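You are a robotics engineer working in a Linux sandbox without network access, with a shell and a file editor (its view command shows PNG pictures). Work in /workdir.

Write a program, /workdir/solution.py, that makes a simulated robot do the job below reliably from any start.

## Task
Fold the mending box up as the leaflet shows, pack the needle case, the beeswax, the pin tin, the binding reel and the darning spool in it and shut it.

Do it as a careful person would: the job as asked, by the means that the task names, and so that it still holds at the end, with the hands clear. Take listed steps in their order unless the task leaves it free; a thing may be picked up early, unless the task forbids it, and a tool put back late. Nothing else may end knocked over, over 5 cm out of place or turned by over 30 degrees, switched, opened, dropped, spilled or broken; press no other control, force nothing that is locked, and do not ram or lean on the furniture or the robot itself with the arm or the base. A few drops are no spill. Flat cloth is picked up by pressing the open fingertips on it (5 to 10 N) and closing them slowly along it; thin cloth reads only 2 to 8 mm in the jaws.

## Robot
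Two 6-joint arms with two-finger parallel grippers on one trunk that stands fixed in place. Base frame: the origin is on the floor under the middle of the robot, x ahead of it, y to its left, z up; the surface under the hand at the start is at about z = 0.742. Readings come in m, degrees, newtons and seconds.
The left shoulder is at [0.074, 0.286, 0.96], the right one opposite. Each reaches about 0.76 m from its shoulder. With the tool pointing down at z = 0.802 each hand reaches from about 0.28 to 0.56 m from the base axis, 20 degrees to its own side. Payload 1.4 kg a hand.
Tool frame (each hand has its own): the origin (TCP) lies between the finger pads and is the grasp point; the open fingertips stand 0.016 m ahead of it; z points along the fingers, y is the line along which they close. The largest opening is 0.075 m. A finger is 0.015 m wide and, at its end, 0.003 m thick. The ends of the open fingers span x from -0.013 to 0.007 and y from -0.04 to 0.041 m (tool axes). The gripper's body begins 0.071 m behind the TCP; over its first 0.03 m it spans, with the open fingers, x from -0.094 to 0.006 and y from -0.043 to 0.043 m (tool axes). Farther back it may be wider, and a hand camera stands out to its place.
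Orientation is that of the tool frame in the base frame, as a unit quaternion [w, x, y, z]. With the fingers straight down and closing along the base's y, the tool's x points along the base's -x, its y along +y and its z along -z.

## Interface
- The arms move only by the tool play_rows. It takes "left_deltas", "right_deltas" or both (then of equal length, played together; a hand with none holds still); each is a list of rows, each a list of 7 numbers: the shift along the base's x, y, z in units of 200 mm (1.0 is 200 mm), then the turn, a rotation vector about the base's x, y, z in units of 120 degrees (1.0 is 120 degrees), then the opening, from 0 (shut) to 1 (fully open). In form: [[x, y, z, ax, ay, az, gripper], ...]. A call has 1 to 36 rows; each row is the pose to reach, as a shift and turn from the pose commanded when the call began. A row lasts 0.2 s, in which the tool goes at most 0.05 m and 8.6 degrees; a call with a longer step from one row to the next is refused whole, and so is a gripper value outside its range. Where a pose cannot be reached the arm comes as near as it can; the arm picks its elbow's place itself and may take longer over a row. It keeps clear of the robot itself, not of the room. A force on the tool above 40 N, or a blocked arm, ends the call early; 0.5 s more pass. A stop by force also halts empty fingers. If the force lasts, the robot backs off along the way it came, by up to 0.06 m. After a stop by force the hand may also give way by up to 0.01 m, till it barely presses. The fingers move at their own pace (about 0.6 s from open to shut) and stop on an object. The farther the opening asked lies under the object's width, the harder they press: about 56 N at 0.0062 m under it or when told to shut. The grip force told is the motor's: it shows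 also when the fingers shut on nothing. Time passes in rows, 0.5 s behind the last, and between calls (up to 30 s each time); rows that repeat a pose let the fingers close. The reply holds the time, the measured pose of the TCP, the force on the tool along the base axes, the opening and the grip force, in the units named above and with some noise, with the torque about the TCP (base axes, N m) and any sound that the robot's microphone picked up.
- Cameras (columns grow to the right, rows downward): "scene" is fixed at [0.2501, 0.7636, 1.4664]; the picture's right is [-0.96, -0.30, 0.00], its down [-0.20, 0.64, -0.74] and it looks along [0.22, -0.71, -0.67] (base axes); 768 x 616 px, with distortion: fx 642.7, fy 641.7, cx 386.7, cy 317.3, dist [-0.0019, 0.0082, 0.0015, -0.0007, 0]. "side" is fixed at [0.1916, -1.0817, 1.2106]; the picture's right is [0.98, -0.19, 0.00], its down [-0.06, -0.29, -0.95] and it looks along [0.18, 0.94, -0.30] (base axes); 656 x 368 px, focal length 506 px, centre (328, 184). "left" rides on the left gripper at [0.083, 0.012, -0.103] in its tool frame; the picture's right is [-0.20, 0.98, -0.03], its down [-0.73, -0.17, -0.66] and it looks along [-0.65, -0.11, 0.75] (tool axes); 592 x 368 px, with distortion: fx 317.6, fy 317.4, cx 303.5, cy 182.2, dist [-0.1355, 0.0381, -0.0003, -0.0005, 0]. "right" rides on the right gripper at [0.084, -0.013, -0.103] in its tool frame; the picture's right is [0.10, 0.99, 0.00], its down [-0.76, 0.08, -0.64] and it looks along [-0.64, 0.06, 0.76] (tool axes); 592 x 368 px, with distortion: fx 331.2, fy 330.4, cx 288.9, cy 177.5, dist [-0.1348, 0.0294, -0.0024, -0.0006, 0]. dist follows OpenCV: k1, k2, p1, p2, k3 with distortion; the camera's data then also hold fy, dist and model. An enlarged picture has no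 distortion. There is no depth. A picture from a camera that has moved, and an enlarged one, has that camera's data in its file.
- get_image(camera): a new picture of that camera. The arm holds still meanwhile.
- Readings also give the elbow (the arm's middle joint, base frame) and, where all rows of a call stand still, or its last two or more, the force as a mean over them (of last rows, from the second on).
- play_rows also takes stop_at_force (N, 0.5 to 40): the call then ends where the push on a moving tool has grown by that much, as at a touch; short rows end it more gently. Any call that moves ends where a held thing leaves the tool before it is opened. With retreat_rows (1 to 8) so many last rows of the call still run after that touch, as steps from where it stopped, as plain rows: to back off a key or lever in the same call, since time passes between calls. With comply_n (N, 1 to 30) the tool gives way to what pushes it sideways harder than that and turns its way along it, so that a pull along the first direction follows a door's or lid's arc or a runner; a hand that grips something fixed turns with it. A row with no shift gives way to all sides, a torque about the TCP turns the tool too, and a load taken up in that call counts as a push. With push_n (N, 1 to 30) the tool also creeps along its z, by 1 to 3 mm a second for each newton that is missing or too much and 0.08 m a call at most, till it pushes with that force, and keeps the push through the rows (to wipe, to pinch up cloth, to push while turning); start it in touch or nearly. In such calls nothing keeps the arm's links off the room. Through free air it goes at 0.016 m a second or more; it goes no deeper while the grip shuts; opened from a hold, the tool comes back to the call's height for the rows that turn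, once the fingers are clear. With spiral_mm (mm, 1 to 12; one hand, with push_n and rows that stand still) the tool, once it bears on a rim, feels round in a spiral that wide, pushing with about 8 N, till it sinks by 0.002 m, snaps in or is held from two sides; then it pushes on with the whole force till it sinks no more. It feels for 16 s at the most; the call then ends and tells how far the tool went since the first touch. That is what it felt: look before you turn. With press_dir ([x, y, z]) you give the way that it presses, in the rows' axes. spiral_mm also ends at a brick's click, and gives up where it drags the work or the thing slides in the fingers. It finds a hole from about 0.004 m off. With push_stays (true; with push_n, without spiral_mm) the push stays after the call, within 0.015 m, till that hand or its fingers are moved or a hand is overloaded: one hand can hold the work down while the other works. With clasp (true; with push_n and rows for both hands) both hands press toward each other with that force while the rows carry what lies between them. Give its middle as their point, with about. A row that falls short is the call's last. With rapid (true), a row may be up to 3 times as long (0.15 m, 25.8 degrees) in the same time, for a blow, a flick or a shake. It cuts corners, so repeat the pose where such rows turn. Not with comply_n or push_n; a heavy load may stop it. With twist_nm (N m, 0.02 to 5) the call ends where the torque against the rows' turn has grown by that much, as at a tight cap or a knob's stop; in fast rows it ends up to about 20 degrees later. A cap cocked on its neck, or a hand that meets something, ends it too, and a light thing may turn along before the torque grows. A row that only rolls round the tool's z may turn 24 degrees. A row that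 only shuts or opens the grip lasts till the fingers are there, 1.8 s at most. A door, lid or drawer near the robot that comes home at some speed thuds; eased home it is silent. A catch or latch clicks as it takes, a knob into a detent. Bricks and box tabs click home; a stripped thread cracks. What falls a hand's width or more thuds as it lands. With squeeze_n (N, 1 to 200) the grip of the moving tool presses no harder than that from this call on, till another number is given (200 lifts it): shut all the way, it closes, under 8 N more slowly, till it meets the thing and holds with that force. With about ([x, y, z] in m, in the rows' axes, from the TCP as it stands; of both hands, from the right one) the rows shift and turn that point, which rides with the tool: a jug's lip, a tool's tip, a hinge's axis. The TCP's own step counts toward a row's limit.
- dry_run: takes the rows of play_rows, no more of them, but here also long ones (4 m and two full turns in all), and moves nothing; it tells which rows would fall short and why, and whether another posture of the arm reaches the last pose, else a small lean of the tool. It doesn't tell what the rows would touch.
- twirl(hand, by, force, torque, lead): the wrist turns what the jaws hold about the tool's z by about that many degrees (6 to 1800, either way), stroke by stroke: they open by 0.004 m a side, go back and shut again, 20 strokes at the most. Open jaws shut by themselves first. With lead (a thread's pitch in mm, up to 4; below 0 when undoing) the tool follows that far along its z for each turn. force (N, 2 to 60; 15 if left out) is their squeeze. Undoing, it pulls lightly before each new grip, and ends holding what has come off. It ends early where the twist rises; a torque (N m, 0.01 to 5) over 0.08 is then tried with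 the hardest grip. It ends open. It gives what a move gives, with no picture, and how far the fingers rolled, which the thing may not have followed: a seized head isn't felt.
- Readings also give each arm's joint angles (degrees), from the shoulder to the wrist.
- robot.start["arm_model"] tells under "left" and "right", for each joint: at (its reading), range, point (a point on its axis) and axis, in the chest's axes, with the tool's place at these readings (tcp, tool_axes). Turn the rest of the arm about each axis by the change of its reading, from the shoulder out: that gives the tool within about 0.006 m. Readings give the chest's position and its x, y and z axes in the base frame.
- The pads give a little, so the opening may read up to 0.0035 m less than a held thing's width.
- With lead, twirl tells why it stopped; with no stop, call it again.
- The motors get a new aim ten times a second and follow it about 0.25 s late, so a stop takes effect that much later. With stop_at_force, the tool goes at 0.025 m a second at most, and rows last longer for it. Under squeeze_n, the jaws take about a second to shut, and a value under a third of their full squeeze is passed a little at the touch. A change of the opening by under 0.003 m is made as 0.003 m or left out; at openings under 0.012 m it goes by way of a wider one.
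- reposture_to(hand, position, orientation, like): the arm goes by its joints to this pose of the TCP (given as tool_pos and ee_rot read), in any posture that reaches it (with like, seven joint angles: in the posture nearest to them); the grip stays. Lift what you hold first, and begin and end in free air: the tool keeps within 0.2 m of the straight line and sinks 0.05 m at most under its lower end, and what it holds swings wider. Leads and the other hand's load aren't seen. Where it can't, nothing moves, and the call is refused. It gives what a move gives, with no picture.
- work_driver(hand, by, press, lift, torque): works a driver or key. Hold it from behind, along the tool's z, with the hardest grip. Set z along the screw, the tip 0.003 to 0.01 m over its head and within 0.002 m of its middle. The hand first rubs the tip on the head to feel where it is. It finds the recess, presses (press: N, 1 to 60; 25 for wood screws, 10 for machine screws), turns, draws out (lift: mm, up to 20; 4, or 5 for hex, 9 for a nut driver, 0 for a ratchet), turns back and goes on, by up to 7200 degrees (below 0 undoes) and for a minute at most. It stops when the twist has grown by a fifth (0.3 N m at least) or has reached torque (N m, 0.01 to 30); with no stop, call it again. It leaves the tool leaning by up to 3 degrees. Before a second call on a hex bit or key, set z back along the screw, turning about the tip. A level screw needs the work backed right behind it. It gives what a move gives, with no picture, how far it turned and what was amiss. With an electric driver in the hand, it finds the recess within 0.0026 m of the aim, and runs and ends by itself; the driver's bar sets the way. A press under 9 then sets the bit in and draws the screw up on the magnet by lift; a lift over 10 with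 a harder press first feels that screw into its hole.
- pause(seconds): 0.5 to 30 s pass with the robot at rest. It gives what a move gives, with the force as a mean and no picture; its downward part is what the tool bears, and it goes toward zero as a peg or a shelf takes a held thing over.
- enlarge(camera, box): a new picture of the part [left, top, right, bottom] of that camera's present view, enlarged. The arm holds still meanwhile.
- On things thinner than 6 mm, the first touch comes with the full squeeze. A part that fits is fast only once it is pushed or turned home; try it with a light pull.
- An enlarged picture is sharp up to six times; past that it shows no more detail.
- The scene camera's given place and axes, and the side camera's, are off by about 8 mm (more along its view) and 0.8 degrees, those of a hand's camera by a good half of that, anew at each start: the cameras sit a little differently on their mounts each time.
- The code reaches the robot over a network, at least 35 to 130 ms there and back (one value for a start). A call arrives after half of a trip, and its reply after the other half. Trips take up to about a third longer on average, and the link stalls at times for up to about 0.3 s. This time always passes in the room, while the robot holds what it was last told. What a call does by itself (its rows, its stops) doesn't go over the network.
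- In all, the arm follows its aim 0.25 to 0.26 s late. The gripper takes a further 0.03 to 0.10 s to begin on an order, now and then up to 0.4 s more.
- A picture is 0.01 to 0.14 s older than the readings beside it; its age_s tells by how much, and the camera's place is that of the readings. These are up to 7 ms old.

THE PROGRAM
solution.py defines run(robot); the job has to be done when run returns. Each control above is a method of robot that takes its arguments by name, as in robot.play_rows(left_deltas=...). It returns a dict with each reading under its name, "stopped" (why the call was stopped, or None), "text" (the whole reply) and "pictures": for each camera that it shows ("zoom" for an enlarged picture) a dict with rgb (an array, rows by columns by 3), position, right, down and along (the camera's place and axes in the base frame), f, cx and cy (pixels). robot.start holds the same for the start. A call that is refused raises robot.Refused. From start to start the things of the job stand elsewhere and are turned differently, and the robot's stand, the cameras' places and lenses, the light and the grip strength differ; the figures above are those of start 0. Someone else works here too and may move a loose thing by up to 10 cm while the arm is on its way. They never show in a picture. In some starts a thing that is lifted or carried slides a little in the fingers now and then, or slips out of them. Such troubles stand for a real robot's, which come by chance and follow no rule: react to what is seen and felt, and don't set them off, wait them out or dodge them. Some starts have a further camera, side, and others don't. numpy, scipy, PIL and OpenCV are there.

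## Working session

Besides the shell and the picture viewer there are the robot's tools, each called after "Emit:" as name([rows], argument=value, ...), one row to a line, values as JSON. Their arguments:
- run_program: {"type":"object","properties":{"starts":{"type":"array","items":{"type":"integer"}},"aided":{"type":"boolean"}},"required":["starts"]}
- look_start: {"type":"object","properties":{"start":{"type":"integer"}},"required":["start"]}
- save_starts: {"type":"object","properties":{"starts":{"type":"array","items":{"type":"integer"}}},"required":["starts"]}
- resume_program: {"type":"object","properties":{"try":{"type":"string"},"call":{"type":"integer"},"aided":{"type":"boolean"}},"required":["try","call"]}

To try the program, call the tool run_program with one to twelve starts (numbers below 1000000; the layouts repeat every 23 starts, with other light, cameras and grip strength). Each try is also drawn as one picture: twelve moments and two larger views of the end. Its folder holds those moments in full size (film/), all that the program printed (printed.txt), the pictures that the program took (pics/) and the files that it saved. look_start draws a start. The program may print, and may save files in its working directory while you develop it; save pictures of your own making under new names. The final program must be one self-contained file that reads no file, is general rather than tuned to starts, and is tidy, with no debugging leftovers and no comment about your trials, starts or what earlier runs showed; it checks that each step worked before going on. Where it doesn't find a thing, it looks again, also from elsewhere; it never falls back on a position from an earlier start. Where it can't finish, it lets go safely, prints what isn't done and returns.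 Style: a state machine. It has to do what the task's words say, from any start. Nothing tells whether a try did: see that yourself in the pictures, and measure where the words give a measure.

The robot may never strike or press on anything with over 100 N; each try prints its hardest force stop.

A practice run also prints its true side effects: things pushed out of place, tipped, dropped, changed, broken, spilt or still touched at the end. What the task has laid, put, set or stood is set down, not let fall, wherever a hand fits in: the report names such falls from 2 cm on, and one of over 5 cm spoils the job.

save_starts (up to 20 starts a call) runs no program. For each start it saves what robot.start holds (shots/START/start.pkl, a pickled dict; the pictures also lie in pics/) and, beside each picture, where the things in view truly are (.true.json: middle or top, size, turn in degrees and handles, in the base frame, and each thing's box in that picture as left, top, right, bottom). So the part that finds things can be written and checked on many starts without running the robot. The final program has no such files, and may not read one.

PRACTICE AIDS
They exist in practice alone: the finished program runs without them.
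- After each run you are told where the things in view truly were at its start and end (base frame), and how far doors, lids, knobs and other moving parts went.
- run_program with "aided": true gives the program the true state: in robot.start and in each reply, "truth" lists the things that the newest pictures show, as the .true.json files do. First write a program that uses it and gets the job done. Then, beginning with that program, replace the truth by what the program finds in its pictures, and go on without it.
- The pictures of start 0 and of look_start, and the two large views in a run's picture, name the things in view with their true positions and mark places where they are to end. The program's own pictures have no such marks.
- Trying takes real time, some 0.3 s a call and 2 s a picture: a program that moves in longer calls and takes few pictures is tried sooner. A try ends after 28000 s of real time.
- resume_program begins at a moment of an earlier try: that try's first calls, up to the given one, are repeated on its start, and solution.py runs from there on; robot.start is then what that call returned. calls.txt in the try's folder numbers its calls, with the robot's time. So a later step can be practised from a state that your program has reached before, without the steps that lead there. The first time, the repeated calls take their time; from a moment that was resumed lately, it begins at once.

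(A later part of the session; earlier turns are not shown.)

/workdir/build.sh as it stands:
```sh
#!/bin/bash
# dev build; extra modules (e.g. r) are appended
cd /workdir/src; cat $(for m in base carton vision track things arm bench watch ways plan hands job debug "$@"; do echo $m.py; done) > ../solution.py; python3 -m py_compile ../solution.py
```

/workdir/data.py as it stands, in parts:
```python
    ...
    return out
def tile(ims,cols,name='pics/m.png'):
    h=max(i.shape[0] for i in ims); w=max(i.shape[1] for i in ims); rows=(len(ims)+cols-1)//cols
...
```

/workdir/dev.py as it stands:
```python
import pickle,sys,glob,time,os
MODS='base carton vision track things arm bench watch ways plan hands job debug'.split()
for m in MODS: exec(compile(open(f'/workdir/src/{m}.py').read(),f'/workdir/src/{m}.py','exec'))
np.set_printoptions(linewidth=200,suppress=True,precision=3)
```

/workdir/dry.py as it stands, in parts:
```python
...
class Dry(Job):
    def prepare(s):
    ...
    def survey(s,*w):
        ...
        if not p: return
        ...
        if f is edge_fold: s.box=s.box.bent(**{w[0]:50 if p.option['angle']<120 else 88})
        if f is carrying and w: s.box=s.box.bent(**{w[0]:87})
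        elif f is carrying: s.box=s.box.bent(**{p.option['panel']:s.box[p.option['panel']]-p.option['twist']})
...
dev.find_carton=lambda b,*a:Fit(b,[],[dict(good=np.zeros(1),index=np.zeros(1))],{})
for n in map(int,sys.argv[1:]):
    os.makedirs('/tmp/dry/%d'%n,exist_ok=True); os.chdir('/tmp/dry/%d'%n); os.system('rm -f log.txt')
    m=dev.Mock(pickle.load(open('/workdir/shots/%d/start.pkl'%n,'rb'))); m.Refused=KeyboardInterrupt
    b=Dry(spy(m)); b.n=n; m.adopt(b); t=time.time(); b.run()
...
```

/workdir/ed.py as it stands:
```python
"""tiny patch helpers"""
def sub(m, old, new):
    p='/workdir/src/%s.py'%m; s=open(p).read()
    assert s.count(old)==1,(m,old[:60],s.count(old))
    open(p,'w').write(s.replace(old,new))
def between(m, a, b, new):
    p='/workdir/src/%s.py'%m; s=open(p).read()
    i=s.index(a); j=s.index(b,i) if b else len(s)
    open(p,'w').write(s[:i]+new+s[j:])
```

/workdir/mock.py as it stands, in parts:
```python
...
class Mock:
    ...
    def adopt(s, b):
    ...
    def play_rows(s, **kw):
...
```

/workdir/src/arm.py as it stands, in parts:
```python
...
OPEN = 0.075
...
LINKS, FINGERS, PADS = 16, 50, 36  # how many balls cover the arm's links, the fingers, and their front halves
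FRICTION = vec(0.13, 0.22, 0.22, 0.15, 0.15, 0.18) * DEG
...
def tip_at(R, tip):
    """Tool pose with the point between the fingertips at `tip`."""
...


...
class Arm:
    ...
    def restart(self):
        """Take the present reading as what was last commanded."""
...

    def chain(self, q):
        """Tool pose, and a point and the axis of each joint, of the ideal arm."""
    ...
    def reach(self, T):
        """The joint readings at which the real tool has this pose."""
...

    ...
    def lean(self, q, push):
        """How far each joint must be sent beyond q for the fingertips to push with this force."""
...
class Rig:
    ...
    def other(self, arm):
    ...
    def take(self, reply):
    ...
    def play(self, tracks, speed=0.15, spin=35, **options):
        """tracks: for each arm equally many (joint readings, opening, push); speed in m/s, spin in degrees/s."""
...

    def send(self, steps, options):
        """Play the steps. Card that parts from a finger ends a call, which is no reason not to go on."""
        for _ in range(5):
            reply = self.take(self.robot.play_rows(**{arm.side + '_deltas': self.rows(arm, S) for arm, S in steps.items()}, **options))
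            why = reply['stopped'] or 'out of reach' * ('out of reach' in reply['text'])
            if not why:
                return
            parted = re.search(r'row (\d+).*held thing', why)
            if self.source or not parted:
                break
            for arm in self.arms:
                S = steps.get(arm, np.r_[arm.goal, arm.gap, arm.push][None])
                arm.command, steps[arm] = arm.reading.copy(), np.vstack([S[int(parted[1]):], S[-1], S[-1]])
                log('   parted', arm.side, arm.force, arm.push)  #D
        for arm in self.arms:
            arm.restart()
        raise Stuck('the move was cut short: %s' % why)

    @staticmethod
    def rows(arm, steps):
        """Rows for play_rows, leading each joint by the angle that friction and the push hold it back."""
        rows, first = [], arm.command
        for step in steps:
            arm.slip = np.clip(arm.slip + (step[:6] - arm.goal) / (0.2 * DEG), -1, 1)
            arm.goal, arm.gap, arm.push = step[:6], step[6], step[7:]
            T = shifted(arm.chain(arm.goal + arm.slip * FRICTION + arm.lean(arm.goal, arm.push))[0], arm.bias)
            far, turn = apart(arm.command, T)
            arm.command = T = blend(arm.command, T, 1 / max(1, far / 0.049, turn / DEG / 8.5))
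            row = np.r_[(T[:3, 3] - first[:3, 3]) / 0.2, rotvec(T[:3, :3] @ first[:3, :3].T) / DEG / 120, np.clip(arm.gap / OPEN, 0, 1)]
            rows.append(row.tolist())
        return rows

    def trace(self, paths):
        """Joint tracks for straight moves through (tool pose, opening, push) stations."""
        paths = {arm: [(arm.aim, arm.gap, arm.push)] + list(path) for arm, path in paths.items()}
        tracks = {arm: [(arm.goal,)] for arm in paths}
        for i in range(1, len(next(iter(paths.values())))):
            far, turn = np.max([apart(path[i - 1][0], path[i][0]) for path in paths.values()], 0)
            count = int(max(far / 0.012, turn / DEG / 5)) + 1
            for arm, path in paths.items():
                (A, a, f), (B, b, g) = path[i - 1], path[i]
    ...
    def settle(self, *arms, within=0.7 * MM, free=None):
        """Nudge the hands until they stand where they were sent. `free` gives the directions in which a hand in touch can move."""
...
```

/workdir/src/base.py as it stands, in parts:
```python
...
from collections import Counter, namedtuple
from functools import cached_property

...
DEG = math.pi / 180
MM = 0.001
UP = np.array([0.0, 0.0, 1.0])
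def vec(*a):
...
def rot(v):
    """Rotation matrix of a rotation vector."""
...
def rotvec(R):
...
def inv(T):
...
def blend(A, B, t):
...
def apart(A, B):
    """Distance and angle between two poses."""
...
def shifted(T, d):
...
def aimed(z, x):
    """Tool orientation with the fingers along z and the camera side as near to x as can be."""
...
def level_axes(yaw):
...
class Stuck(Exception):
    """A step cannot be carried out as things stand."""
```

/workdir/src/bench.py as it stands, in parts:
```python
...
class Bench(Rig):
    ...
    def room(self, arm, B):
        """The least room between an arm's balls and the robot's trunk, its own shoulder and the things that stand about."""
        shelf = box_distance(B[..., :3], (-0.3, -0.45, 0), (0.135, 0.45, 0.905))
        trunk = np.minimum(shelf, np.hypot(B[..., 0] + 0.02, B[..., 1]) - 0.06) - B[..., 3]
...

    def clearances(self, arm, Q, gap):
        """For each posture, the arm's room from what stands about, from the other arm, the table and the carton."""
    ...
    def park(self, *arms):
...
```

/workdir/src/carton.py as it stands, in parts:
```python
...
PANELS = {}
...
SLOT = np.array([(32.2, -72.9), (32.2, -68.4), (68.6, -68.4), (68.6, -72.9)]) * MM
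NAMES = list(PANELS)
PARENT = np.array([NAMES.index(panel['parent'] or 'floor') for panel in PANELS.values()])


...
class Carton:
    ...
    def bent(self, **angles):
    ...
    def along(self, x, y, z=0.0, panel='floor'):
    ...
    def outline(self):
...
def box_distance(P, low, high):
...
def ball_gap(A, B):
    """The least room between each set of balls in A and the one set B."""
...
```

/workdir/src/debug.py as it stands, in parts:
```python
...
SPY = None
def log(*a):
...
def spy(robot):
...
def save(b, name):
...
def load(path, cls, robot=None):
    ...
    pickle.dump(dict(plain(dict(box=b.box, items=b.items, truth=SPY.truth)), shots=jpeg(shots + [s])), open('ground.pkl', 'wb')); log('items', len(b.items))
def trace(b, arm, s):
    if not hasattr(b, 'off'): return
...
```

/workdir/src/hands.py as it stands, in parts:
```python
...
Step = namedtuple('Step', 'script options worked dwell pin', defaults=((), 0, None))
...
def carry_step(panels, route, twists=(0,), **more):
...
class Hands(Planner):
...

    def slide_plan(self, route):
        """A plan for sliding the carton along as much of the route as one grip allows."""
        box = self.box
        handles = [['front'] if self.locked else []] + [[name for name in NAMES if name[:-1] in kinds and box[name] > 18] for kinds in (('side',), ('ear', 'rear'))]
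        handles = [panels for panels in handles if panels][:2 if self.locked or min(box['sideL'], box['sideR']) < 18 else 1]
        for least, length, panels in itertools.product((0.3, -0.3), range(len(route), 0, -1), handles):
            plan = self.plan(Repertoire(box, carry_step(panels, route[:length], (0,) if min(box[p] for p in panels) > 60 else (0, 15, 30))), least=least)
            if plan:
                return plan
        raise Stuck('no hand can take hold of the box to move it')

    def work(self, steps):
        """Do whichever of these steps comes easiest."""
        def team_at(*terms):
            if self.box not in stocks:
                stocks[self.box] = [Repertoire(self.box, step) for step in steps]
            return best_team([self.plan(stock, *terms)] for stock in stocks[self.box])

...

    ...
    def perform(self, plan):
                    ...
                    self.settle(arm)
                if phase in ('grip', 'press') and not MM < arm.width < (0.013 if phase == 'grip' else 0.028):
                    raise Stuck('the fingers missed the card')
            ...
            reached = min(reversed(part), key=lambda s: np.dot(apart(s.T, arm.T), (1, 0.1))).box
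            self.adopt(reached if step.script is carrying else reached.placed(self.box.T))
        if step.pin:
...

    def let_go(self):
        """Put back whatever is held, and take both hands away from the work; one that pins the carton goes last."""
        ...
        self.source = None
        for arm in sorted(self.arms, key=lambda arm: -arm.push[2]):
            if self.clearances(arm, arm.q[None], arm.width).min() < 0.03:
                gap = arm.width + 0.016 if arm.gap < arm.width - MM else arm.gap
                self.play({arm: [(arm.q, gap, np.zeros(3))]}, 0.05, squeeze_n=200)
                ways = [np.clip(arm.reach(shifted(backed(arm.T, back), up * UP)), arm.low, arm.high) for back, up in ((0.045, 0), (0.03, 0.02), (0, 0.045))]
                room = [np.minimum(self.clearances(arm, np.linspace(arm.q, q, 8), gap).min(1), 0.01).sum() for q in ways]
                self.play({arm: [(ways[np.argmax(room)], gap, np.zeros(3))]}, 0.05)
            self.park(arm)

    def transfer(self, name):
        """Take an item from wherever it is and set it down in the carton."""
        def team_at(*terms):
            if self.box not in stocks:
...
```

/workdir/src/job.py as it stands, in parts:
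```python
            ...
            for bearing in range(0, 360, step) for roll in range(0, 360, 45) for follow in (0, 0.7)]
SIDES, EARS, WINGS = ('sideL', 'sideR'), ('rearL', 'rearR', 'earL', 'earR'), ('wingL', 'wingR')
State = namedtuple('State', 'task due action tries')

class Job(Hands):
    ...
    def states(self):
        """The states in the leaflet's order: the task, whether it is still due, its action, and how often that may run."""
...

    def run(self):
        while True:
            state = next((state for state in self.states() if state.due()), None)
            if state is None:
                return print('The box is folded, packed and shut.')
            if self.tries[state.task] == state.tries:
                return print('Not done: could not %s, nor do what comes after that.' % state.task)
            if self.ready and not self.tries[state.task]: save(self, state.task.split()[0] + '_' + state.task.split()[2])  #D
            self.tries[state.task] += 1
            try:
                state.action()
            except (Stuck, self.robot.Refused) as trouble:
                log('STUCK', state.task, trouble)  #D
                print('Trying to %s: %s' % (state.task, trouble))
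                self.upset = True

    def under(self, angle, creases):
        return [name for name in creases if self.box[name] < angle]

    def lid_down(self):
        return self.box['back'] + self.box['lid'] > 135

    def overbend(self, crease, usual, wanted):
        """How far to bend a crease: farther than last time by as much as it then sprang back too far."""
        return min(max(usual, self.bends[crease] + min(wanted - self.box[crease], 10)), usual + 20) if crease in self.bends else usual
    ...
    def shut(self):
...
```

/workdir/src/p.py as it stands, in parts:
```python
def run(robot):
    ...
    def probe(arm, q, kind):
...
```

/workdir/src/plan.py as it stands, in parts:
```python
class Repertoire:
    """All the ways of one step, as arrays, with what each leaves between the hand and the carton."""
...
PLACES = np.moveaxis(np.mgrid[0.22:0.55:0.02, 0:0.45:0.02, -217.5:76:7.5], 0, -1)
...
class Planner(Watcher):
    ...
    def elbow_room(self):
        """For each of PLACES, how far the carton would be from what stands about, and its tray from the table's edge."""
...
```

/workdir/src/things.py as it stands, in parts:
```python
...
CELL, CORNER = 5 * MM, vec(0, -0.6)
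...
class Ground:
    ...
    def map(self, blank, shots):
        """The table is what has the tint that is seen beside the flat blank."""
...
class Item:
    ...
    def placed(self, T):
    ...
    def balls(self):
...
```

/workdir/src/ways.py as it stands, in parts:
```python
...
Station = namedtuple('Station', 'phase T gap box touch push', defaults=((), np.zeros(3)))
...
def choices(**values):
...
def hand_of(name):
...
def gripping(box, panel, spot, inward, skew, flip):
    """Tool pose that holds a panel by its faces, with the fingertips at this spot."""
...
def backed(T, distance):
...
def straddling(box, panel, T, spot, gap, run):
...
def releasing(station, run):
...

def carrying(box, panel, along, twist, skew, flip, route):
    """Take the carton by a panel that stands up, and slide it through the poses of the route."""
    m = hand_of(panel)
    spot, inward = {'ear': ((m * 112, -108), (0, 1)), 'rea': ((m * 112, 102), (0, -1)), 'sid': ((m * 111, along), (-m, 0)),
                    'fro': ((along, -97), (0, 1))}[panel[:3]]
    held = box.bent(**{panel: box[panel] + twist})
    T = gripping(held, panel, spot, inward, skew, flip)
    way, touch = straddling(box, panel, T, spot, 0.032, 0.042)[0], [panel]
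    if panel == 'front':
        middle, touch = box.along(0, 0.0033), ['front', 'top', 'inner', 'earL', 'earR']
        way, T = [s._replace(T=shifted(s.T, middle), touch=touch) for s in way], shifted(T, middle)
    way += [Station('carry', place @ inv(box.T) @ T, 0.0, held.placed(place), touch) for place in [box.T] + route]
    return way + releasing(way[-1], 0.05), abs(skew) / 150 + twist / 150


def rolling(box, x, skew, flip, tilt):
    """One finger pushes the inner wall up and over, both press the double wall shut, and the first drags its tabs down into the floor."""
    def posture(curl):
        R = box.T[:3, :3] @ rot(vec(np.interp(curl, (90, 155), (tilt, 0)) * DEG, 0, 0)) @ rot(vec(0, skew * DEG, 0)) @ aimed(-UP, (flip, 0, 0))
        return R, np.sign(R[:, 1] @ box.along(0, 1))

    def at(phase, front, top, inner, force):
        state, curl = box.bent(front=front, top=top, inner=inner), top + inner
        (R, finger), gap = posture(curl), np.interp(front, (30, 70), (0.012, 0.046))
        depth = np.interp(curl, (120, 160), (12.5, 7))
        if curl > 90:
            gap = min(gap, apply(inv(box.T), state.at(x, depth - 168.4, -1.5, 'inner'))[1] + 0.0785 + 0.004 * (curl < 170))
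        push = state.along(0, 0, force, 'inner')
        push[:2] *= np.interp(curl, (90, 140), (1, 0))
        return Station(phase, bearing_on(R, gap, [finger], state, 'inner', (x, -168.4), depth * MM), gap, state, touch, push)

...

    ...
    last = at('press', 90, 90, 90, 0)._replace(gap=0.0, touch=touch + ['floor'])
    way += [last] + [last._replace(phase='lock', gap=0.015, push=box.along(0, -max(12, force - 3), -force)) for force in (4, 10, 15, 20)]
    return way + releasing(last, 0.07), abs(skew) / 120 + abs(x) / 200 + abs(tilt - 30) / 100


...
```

Emit:
run_program(starts=[95])

```text
start 95: the program ran to its end; ended at 64 s after 598 calls; force stops 0; side effects: none; picture: runs/050_start95/film.png
truly, at the start (base frame, m): mending box middle [0.521, 0.168, 0.736], turned 2.0 degrees; needle case middle [0.527, -0.095, 0.752], turned 167.0 degrees; mending box inside top [0.521, 0.17, 0.737], turned 2.0 degrees; beeswax middle [0.573, -0.188, 0.754], turned -68.0 degrees; pin tin middle [0.375, -0.163, 0.754], turned -6.0 degrees; binding reel middle [0.472, -0.232, 0.753], turned 135.0 degrees; darning spool middle [0.439, -0.115, 0.759], turned -66.0 degrees; mending box left front ear middle [0.412, 0.063, 0.736], turned to -0.0 degrees (shut 90.0, open 0.0); mending box left side middle [0.407, 0.164, 0.736], turned to 0.0 degrees (shut 90.0, open 0.0); mending box left back ear middle [0.404, 0.261, 0.736], turned to 0.0 degrees (shut 90.0, open 0.0); mending box front wall middle [0.525, 0.07, 0.736], turned to -0.0 degrees (shut 90.0, open 0.0); mending box wall top middle [0.526, 0.045, 0.736], turned to -0.0 degrees (shut 90.0, open 0.0); mending box inner wall middle [0.526, 0.021, 0.736], turned to 0.0 degrees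 (shut 90.0, open 0.0); mending box left lid wing middle [0.41, 0.358, 0.736], turned to 0.0 degrees (shut 90.0, open 0.0); mending box back wall middle [0.517, 0.266, 0.736], turned to -0.0 degrees (shut 90.0, open 0.0); notions board middle [0.486, -0.16, 0.739], turned 91.0 degrees
truly, at the end (base frame, m): mending box middle [0.521, 0.168, 0.736], turned 2.0 degrees; needle case middle [0.527, -0.095, 0.752], turned 167.0 degrees; mending box inside top [0.521, 0.17, 0.737], turned 2.0 degrees; beeswax middle [0.573, -0.188, 0.754], turned -68.0 degrees; pin tin middle [0.375, -0.163, 0.754], turned -6.0 degrees; binding reel middle [0.472, -0.232, 0.753], turned 135.0 degrees; darning spool middle [0.439, -0.115, 0.759], turned -66.0 degrees; mending box left side middle [0.407, 0.164, 0.736], turned to 0.0 degrees (shut 90.0, open 0.0); mending box left front ear middle [0.412, 0.063, 0.736], turned to -0.0 degrees (shut 90.0, open 0.0); mending box left back ear middle [0.404, 0.261, 0.736], turned to 0.0 degrees (shut 90.0, open 0.0); notions board middle [0.486, -0.16, 0.739], turned 91.0 degrees; mending box front wall middle [0.525, 0.07, 0.736], turned to -0.0 degrees (shut 90.0, open 0.0); mending box wall top middle [0.526, 0.045, 0.736], turned to -0.0 degrees (shut 90.0, open 0.0); mending box back wall middle [0.517, 0.266, 0.736], turned to -0.0 degrees (shut 90.0, open 0.0); mending box inner wall middle [0.526, 0.021, 0.736], turned to 0.0 degrees (shut 90.0, open 0.0); mending box left lid wing middle [0.41, 0.358, 0.736], turned to 0.0 degrees (shut 90.0, open 0.0)
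truly, parts that move: mending box left front ear turns from 90 (shut) to 0 (open) degrees: -0 at the start, -0 to -0 on the way, -0 at the end; mending box left side turns from 90 (shut) to 0 (open) degrees: 0 at the start, 0 to 0 on the way, 0 at the end; mending box left back ear turns from 90 (shut) to 0 (open) degrees: 0 at the start, 0 to 0 on the way, 0 at the end; mending box front wall turns from 90 (shut) to 0 (open) degrees: -0 at the start, -0 to -0 on the way, -0 at the end; mending box wall top turns from 90 (shut) to 0 (open) degrees: -0 at the start, -0 to -0 on the way, -0 at the end; mending box inner wall turns from 90 (shut) to 0 (open) degrees: 0 at the start, 0 to 0 on the way, 0 at the end; mending box left lid wing turns from 90 (shut) to 0 (open) degrees: 0 at the start, 0 to 0 on the way, 0 at the end; mending box back wall turns from 90 (shut) to 0 (open) degrees: -0 at the start, -0 to -0 on the way, -0 at the end
```

```bash
cd /workdir; cat > t5.py <<'E'
from dev import *
b=load('runs/050_start95/ck_probe.pkl',Job); out=pickle.load(open('runs/050_start95/probe.pkl','rb'))
print(len(out)); 
print(Counter((k,re.sub(r'[-\d.]+','#',r)[:230]) for s,q,k,r,o in out).most_common(8))
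E
python3 t5.py
```

```text
590
[(('body', 'every row is in reach'), 378), (('arm', 'every row is in reach'), 145), (('body', "right hand would fall short: row #, # (row #: the arm would meet the robot's body; short by # m and # degrees; no clear posture reaches the last pose from here; it does with the tool turned by [#, #, #] degrees about the base axes"), 16), (('body', "right hand would fall short: row #, # (row #: the arm would meet the robot's body; short by # m and # degrees; no clear posture reaches the last pose from here)"), 14), (('body', "left hand would fall short: row #, # (row #: the arm would meet the robot's body; short by # m and # degrees; no clear posture reaches the last pose from here)"), 13), (('body', "left hand would fall short: row #, # (row #: the arm would meet the robot's body; short by # m and # degrees; no clear posture reaches the last pose from here; it does with the tool turned by [#, #, #] degrees about the base axes)"), 12), (('body', 'right hand would fall short: row #, # (row #: joint # at its end (# is at the shoulder); short by # m and # degrees; no clear posture reaches the last pose from here; it does with the tool turned by [#, #, #] degrees about the bas'), 2), (('arm', 'right hand would fall short: row #, # (row #: the arm would meet the other arm; short by # m and # degrees; no clear posture reaches the last pose from here; it does with the tool turned by [#, #, #] degrees about the base axes)'), 2)]
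```

```bash
cd /workdir; cat > t5.py <<'E'
from dev import *
b=load('runs/050_start95/ck_probe.pkl',Job); out=pickle.load(open('runs/050_start95/probe.pkl','rb'))
A={a.side:a for a in b.arms}
im=np.full((700,1200,3),255,np.uint8)
for s,q,k,r,o in out:
    a=A[s]; B=a.balls(q,0.015); bad='meet' in r
    if k=='arm':
        if bad: print('arm',round(ball_gap(B,b.other(a).balls(o,0))/MM), r[45:110])
        continue
    H=B[LINKS-4:]; i=(H[:,0]-H[:,3]).argmin(); p=H[i]; x=p[0]-p[3]
    c=(0,0,255) if bad else (0,160,0); 
    for u in ((int(300-p[1]*600),int((.26-x)*4000)),(int(600+(p[2]-.68)*1400),int((.26-x)*4000))):
        cv2.circle(im,u,4 if i==len(H)-6 else 2,c,-1)
for x in (.14,.16,.18,.2,.22): cv2.line(im,(0,int((.26-x)*4000)),(1200,int((.26-x)*4000)),(200,200,200)); cv2.putText(im,str(x),(0,int((.26-x)*4000)),0,.5,0)
for y in (-.4,-.2,0,.2,.4): cv2.putText(im,'y%g'%y,(int(300-y*600),690),0,.5,0)
for z in (.7,.8,.9,1.): cv2.putText(im,'z%g'%z,(int(600+(z-.68)*1400),690),0,.5,0)
cv2.imwrite('pics/m.png',im)
E
python3 t5.py
```

```text
arm -11  the arm would meet the other arm; short by 0.035 m and 12.0 degr
arm 15  the arm would meet the other arm; short by 0.081 m and 63.0 degr
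arm -11  the arm would meet the other arm; short by 0.015 m and 5.0 degre
```

View /workdir/pics/m.png

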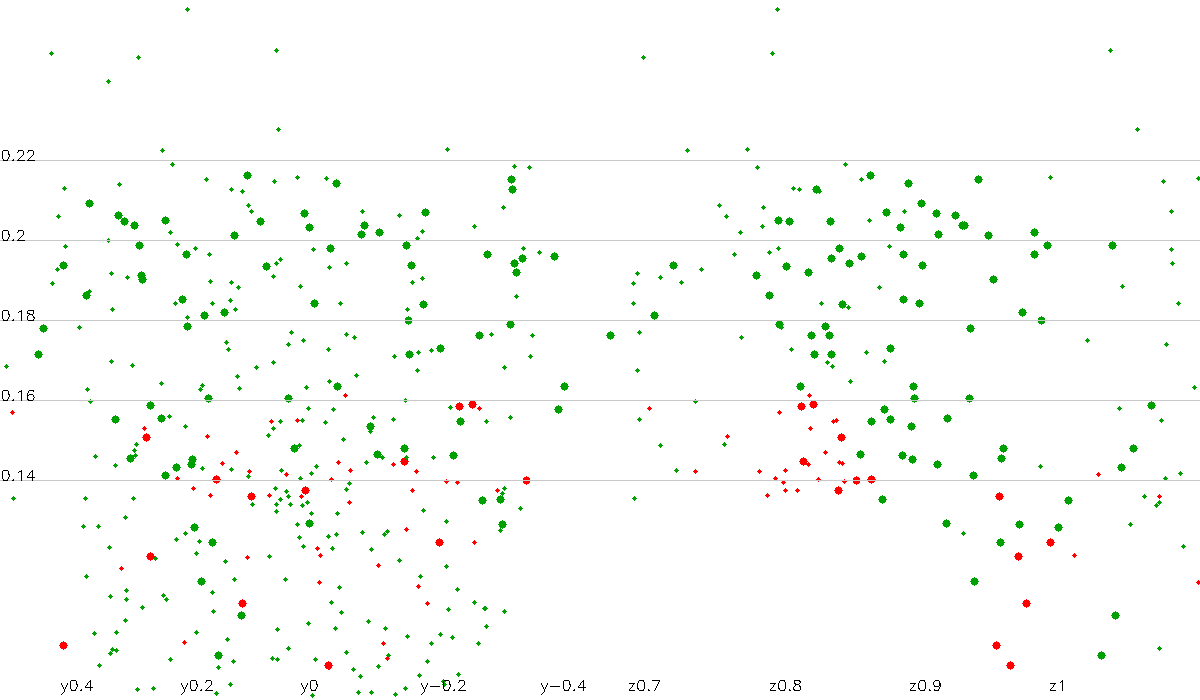

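```bash
cd /workdir; python3 - <<'E'
from ed import *
sub('bench',"shelf = box_distance(B[..., :3], (-0.3, -0.45, 0), (0.135, 0.45, 0.905))","shelf = box_distance(B[..., :3] - arm.errors[8:11], (-0.3, -0.5, 0), (0.16, 0.5, 0.865))")
between('arm',"    def send(","    def trace(",'''    def send(self, steps, options):
        """Play the steps. Card that parts from a finger ends a call, which is no reason not to go on."""
        for _ in range(5):
            sent = {arm: self.rows(arm, S) for arm, S in steps.items()}
            reply = self.take(self.robot.play_rows(**{arm.side + '_deltas': [row for row, _ in rows] for arm, rows in sent.items()}, **options))
            short = dict(re.findall(r'(left|right) hand out of reach\\D*(\\d+)', reply['text']))
            if short and not reply['stopped']:
                last = min(map(int, short.values())) - 1
                for arm, S in steps.items():
                    arm.command, arm.goal, arm.gap, arm.push = sent[arm][last][1], S[last, :6], S[last, 6], S[last, 7:]
                    if arm.side in short:
                        arm.restart()
                raise Stuck('the %s hand fell short' % min(short))
            if not reply['stopped']:
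                return
            parted = re.search(r'row (\\d+).*held thing', reply['stopped'])
            if self.source or not parted:
                break
            for arm in self.arms:
                S = steps.get(arm, np.r_[arm.goal, arm.gap, arm.push][None])
                arm.command, steps[arm] = arm.reading.copy(), np.vstack([S[int(parted[1]):], S[-1], S[-1]])
            count = max(map(len, steps.values()))
            steps = {arm: np.resize(S, (count, S.shape[1])) for arm, S in steps.items()}
        for arm in self.arms:
            arm.restart()
        raise Stuck('the move was cut short: %s' % reply['stopped'])

    @staticmethod
    def rows(arm, steps):
        """Rows for play_rows and their poses, leading each joint by the angle that friction and the push hold it back."""
        rows, first = [], arm.command
        for step in steps:
            arm.slip = np.clip(arm.slip + (step[:6] - arm.goal) / (0.2 * DEG), -1, 1)
            arm.goal, arm.gap, arm.push = step[:6], step[6], step[7:]
            T = shifted(arm.chain(arm.goal + arm.slip * FRICTION + arm.lean(arm.goal, arm.push))[0], arm.bias)
            far, turn = apart(arm.command, T)
            arm.command = T = blend(arm.command, T, 1 / max(1, far / 0.049, turn / DEG / 8.5))
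            row = np.r_[(T[:3, 3] - first[:3, 3]) / 0.2, rotvec(T[:3, :3] @ first[:3, :3].T) / DEG / 120, np.clip(arm.gap / OPEN, 0, 1)]
            rows.append((row.tolist(), T))
        return rows

''')
sub('ways',"depth = np.interp(curl, (120, 160), (12.5, 7))\n        ","")
sub('ways',"state.at(x, depth - 168.4, -1.5, 'inner')","state.at(x, -156.4, -1.5, 'inner')")
sub('ways',"(x, -168.4), depth * MM)","(x, -168.4), 0.012)")
sub('ways',"for force in (4, 10, 15, 20)]","for force in (4, 10, 16, 22)]")
between('ways',"def carrying(","def rolling(",'''def carrying(box, panel, along, twist, skew, flip, route):
    """Take the carton by a wall that stands up, and slide it through the poses of the route."""
    m = hand_of(panel)
    spot, inward = ((along, -97), (0, 1)) if panel == 'front' else ((m * 111, along), (-m, 0))
    held = box.bent(**{panel: box[panel] + twist})
    T = gripping(held, panel, spot, inward, skew, flip)
    way, touch = straddling(box, panel, T, spot, 0.032, 0.042)[0], [panel]
    if panel == 'front':
        middle, touch = box.along(0, 0.0033), ['front', 'top', 'inner', 'earL', 'earR']
        way, T = [s._replace(T=shifted(s.T, middle), touch=touch) for s in way], shifted(T, middle)
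    way += [Station('carry', place @ inv(box.T) @ T, 0.0, held.placed(place), touch) for place in [box.T] + route]
    return way + releasing(way[-1], 0.05), abs(skew) / 150 + twist / 150


def dragging(box, spot, roll, tilt, route):
    """Press the open fingertips on the floor and slide the carton through the states of the route."""
    def at(phase, state, height, push=np.zeros(3)):
        R = state.T[:3, :3] @ aimed(-UP, level_axes(roll * DEG)[0]) @ rot(vec(0, tilt * DEG, 0))
        return Station(phase, tip_at(R, state.at(*spot, height + 6 * abs(R[2, 0]))), 0.068, state, ['floor'], push)

    way = [at('over', box, 50), at('near', box, 10), at('meet', box, 0), at('meet', box, 0, -7 * UP)]
    for before, state in zip([box] + route, route):
        step = state.at(*spot) - before.at(*spot)
        way.append(at('drag', state, 0, 3 * step / max(np.linalg.norm(step), 0.01) - 7 * UP))
    return way + [at('leave', route[-1], height) for height in (2, 50)], abs(tilt) / 200


''')
between('hands',"    def slide_plan(","    def work(",'''    def slide_plan(self, route):
        """A plan for sliding the carton along as much of the route as one hold allows."""
        box = self.box
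        walls = [side for side in SIDES if box[side] > 30] + (['front'] if self.locked else [])
        for least, length in itertools.product((0.3, -0.3), range(len(route), 0, -1)):
            steps = [carry_step(walls, route[:length])]
            if not self.locked:
                steps.append(Step(dragging, choices(spot=[(0, 0), (-40, -30), (40, -30), (-40, 30), (40, 30)], roll=range(0, 360, 30),
                                                    tilt=(0, -22, 22, -42, 42), route=[[box.placed(T) for T in route[:length]]])))
            for step in steps:
                plan = self.plan(Repertoire(box, step), least=least)
                if plan:
                    return plan
        raise Stuck('no hand can take hold of the box to move it')

''')
sub('job',"SIDES, EARS, WINGS = ('sideL', 'sideR'), ('rearL', 'rearR', 'earL', 'earR'), ('wingL', 'wingR')\n","")
sub('carton',"NAMES = list(PANELS)\n","NAMES = list(PANELS)\nSIDES, EARS, WINGS = ('sideL', 'sideR'), ('rearL', 'rearR', 'earL', 'earR'), ('wingL', 'wingR')\n")
sub('hands',"self.adopt(reached if step.script is carrying else","self.adopt(reached if step.script in (carrying, dragging) else")
sub('hands',"""                if phase in ('grip', 'press') and not""","""                if phase == 'drag':
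                    self.settle(arm, within=3 * MM, free={arm: np.eye(3)[:2]})
                if phase in ('grip', 'press') and not""")
between('hands',"        for arm in sorted(self.arms, key=lambda arm: -arm.push[2]):","    def transfer(",'''        for arm in sorted(self.arms, key=lambda arm: -arm.push[2]):
            if self.clearances(arm, arm.q[None], arm.width).min() < 0.03:
                gap = min(arm.width + 0.016, OPEN) if arm.gap < arm.width - MM else arm.gap
                with suppress(Stuck):
                    self.play({arm: [(arm.q, gap, np.zeros(3))]}, 0.05, squeeze_n=200)
                ways = [np.clip(arm.reach(shifted(backed(arm.T, back), (ahead, 0, up))), arm.low, arm.high)
                        for back, ahead, up in ((0.055, 0, 0), (0.035, 0, 0.025), (0, 0, 0.055), (0, 0.03, 0.055))]
                room = [np.minimum(self.clearances(arm, np.linspace(arm.q, q, 8), gap), 0.01).sum() for q in ways]
                self.play({arm: [(ways[np.argmax(room)], gap, np.zeros(3))]}, 0.07)
            self.park(arm)

''')
sub('base',"from functools","from contextlib import suppress\nfrom functools")
between('job',"    def run(self):","    def under(",'''    def run(self):
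        """Go from state to state till nothing is due, or a state has had its tries or runs into the same trouble again and again."""
        troubles = Counter()
        while state := next((state for state in self.states() if state.due()), None):
            if self.tries[state.task] == state.tries or max(troubles.values(), default=0) > 4:
                break
            if self.ready and not self.tries[state.task]: save(self, state.task.split()[0] + '_' + state.task.split()[2])  #D
            self.tries[state.task] += 1
            try:
                state.action()
            except (Stuck, self.robot.Refused) as trouble:
                log('STUCK', state.task, trouble); save(self, 'stuck%d' % SPY.n)  #D
                troubles[state.task, str(trouble)] += 1
                self.upset = True
        if state:
            with suppress(Stuck, self.robot.Refused):
                self.let_go()
            print('Not done: %s.' % ', '.join(state.task for state in self.states()[1:] if state.due()))
            print(*('Trouble in trying to %s: %s.' % pair for pair in troubles), sep='\\n')
        else:
            print('The box is folded, packed and shut.')

''')
E
cat > t5.py <<'E'
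from dev import *
b=load('runs/050_start95/ck_probe.pkl',Job); out=pickle.load(open('runs/050_start95/probe.pkl','rb'))
A={a.side:a for a in b.arms}
print(sorted(round(b.room(A[s],A[s].balls(q,0.015))/MM) for s,q,k,r,o in out if k=='body' and 'meet' in r))
E
python3 t5.py; for n in 5 20; do cut -c1-160 /tmp/dry/$n/log.txt | head -12; done; grep -n "dry\|def \|'text'" mock.py
```

```text
[-19, -18, -18, -18, -18, -18, -15, -14, -14, -14, -14, -14, -13, -13, -13, -12, -11, -10, -9, -9, -9, -9, -9, -6, -6, -6, -5, -4, -4, -4, -4, -4, -4, -3, -3, -3, -3, -3, -3, -3, -3, -3, -3, -2, -2, -2, -2, -2, -2, -2, -2, -2, -2, -1, 1, 1, 4]
[2 5s] place [ 0.48  0.22 30.  ] -0.8 0.0 0.01
[2 5s] STUCK raise the side walls there is no place for the box where the hands can work on it
[2 5s] place [ 0.48  0.22 30.  ] -0.8 0.0 0.01
[2 5s] STUCK raise the side walls there is no place for the box where the hands can work on it
[2 5s] place [ 0.48  0.22 30.  ] -0.8 0.0 0.01
[2 5s] STUCK raise the side walls there is no place for the box where the hands can work on it
[2 5s] place [ 0.48  0.22 30.  ] -0.8 0.0 0.01
[2 5s] STUCK raise the side walls there is no place for the box where the hands can work on it
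[2 5s] place [ 0.48  0.22 30.  ] -0.8 0.0 0.01
[2 5s] STUCK raise the side walls there is no place for the box where the hands can work on it
[2 5s] place [ 0.48  0.22 30.  ] -0.8 0.0 0.01
[2 5s] STUCK raise the side walls there is no place for the box where the hands can work on it
[2 6s] place [  0.34   0.14 -75.  ] -0.8 0.0 0.0
[2 6s] STUCK raise the side walls there is no place for the box where the hands can work on it
[5 10s] place [  0.34   0.14 -75.  ] -0.8 0.0 0.0
[5 10s] STUCK raise the side walls there is no place for the box where the hands can work on it
[8 15s] place [  0.34   0.14 -75.  ] -0.8 0.0 0.0
[8 15s] STUCK raise the side walls there is no place for the box where the hands can work on it
[11 20s] place [  0.34   0.14 -75.  ] -0.8 0.0 0.0
[11 20s] STUCK raise the side walls there is no place for the box where the hands can work on it
[14 25s] place [  0.34   0.14 -75.  ] -0.8 0.0 0.0
[14 25s] STUCK raise the side walls there is no place for the box where the hands can work on it
[17 30s] place [  0.34   0.14 -75.  ] -0.8 0.0 0.0
[17 30s] STUCK raise the side walls there is no place for the box where the hands can work on it
4:    def __init__(s, start):
9:    def adopt(s, b):
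12:    def show(s, side, T):
14:    def play_rows(s, **kw):
26:    def pause(s, seconds): s.state['clock'] += seconds; return dict(s.state)
27:    def get_image(s, camera): return dict(s.state, pictures=s.start['pictures'])
28:    def enlarge(s, camera, box): return dict(s.state, pictures={'zoom': s.start['pictures'][camera]})
```

```bash
cd /workdir; sed -i 's/^for n in map(int,sys.argv\[1:\]):/for n in map(int,sys.argv[1:] if __name__=="__main__" else []):/' dry.py; sed -i "s/if f is carrying and w: /if f is carrying and w: /; s/elif f is carrying: .*/pass/" dry.py; cat > t6.py <<'E'
from dry import *
ims=[]
os.chdir('/tmp')
for n in range(23):
    m=dev.Mock(pickle.load(open('/workdir/shots/%d/start.pkl'%n,'rb'))); m.Refused=KeyboardInterrupt
    b=Dry(spy(m)); b.n=n; m.adopt(b); b.prepare(); g=b.ground
    im=np.full((200,290,3),90,np.uint8); im[g.edge<0,0]+=100; im[g.board<0,1]+=100; im[g.tall<0,2]+=120
    for p in b.box.outline(): i,j=((p[:2]-CORNER)/CELL).astype(int); im[i,j]=255
    for p in b.things[1:]: i,j=((p[:2]-CORNER)/CELL).astype(int); im[i,j]=0
    r=b.elbow_room()
    for p in PLACES[r>0.018]: i,j=((p[:2]-CORNER)/CELL).astype(int); im[i,j]=(0,255,255)
    im=im[::-1,::-1].copy(); cv2.putText(im,'%d: %d'%(n,(r>0.018).sum()),(2,190),0,.5,(255,255,255)); ims.append(im)
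ims.append(0*im)
cv2.imwrite('/workdir/pics/m.png',np.vstack([np.hstack(ims[i:i+6]) for i in range(0,24,6)]))
E
python3 t6.py
```

```text
(no output)
```

View /workdir/pics/m.png

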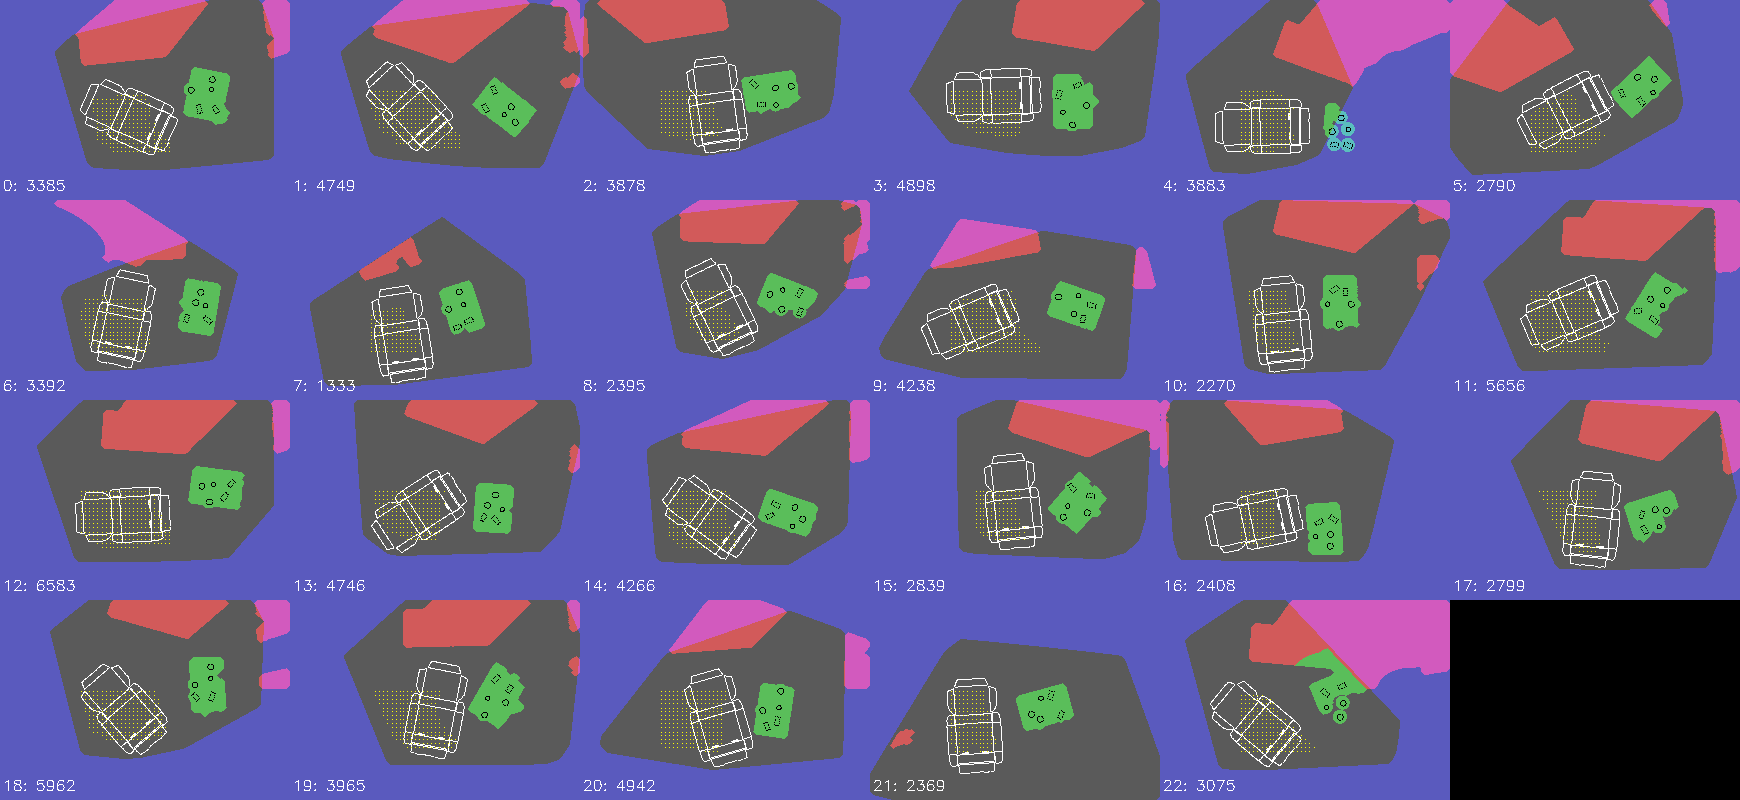

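```bash
cd /workdir; (python3 dry.py 5 20 6 9 16 17 21 > /tmp/dryA.txt 2>&1 &) ; ./build.sh r k
```

```text
(no output)
```

Emit:
resume_program(try="044_start95", call=443, aided=true)

```text
start 95: the program ran to its end; ended at 1644 s after 551 calls; force stops 0; side effects: none; picture: runs/051_start95/film.png
truly, at the start (base frame, m): mending box middle [0.521, 0.168, 0.736], turned 2.0 degrees; needle case middle [0.527, -0.095, 0.752], turned 167.0 degrees; mending box inside top [0.521, 0.17, 0.737], turned 2.0 degrees; beeswax middle [0.573, -0.188, 0.754], turned -68.0 degrees; pin tin middle [0.375, -0.163, 0.754], turned -6.0 degrees; binding reel middle [0.472, -0.232, 0.753], turned 135.0 degrees; darning spool middle [0.439, -0.115, 0.759], turned -66.0 degrees; mending box left front ear middle [0.412, 0.063, 0.736], turned to -0.0 degrees (shut 90.0, open 0.0); mending box left side middle [0.407, 0.164, 0.736], turned to 0.0 degrees (shut 90.0, open 0.0); mending box left back ear middle [0.404, 0.261, 0.736], turned to 0.0 degrees (shut 90.0, open 0.0); mending box front wall middle [0.525, 0.07, 0.736], turned to -0.0 degrees (shut 90.0, open 0.0); mending box wall top middle [0.526, 0.045, 0.736], turned to -0.0 degrees (shut 90.0, open 0.0); mending box inner wall middle [0.526, 0.021, 0.736], turned to 0.0 degrees (shut 90.0, open 0.0); mending box left lid wing middle [0.41, 0.358, 0.736], turned to 0.0 degrees (shut 90.0, open 0.0); mending box back wall middle [0.517, 0.266, 0.736], turned to -0.0 degrees (shut 90.0, open 0.0); notions board middle [0.486, -0.16, 0.739], turned 91.0 degrees
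truly, at the end (base frame, m): mending box middle [0.423, 0.239, 0.736], turned -141.0 degrees; needle case middle [0.427, 0.242, 0.746], turned 69.0 degrees; mending box inside top [0.424, 0.237, 0.737], turned -141.0 degrees; beeswax middle [0.373, 0.229, 0.748], turned 39.0 degrees; pin tin middle [0.475, 0.241, 0.748], turned -28.0 degrees; binding reel middle [0.41, 0.185, 0.747], turned -112.0 degrees; darning spool middle [0.443, 0.284, 0.753], turned 108.0 degrees; mending box wall top middle [0.377, 0.296, 0.779], turned to 83.4 degrees (shut 90.0, open 0.0); mending box lid middle [0.427, 0.233, 0.776], turned to 94.7 degrees (shut 90.0, open 0.0); mending box inner wall middle [0.379, 0.293, 0.758], turned to 95.6 degrees (shut 90.0, open 0.0); mending box lid flap middle [0.382, 0.289, 0.757], turned to 84.8 degrees (shut 90.0, open 0.0); mending box front wall middle [0.375, 0.299, 0.757], turned to 89.3 degrees (shut 90.0, open 0.0); mending box left front ear middle [0.427, 0.336, 0.757], turned to 89.6 degrees (shut 90.0, open 0.0); mending box left lid wing middle [0.494, 0.29, 0.76], turned to 87.8 degrees (shut 90.0, open 0.0); mending box left side middle [0.494, 0.296, 0.757], turned to 90.3 degrees (shut 90.0, open 0.0); mending box right front ear middle [0.326, 0.255, 0.758], turned to 89.5 degrees (shut 90.0, open 0.0)
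truly, parts that move: mending box left front ear turns from 90 (shut) to 0 (open) degrees: -0 at the start, -0 to 99.1 on the way, 89.6 at the end; mending box left side turns from 90 (shut) to 0 (open) degrees: 0 at the start, 0 to 90.4 on the way, 90.3 at the end; mending box left back ear turns from 90 (shut) to 0 (open) degrees: 0 at the start, 0 to 90.1 on the way, 89.4 at the end; mending box front wall turns from 90 (shut) to 0 (open) degrees: -0 at the start, -0 to 91.1 on the way, 89.3 at the end; mending box wall top turns from 90 (shut) to 0 (open) degrees: -0 at the start, -0 to 98.3 on the way, 83.4 at the end; mending box inner wall turns from 90 (shut) to 0 (open) degrees: 0 at the start, 0 to 109.3 on the way, 95.6 at the end; mending box left lid wing turns from 90 (shut) to 0 (open) degrees: 0 at the start, 0 to 148.9 on the way, 87.8 at the end; mending box back wall turns from 90 (shut) to 0 (open) degrees: -0 at the start, -0.2 to 90.6 on the way, 87.2 at the end
The box is folded, packed and shut.
```

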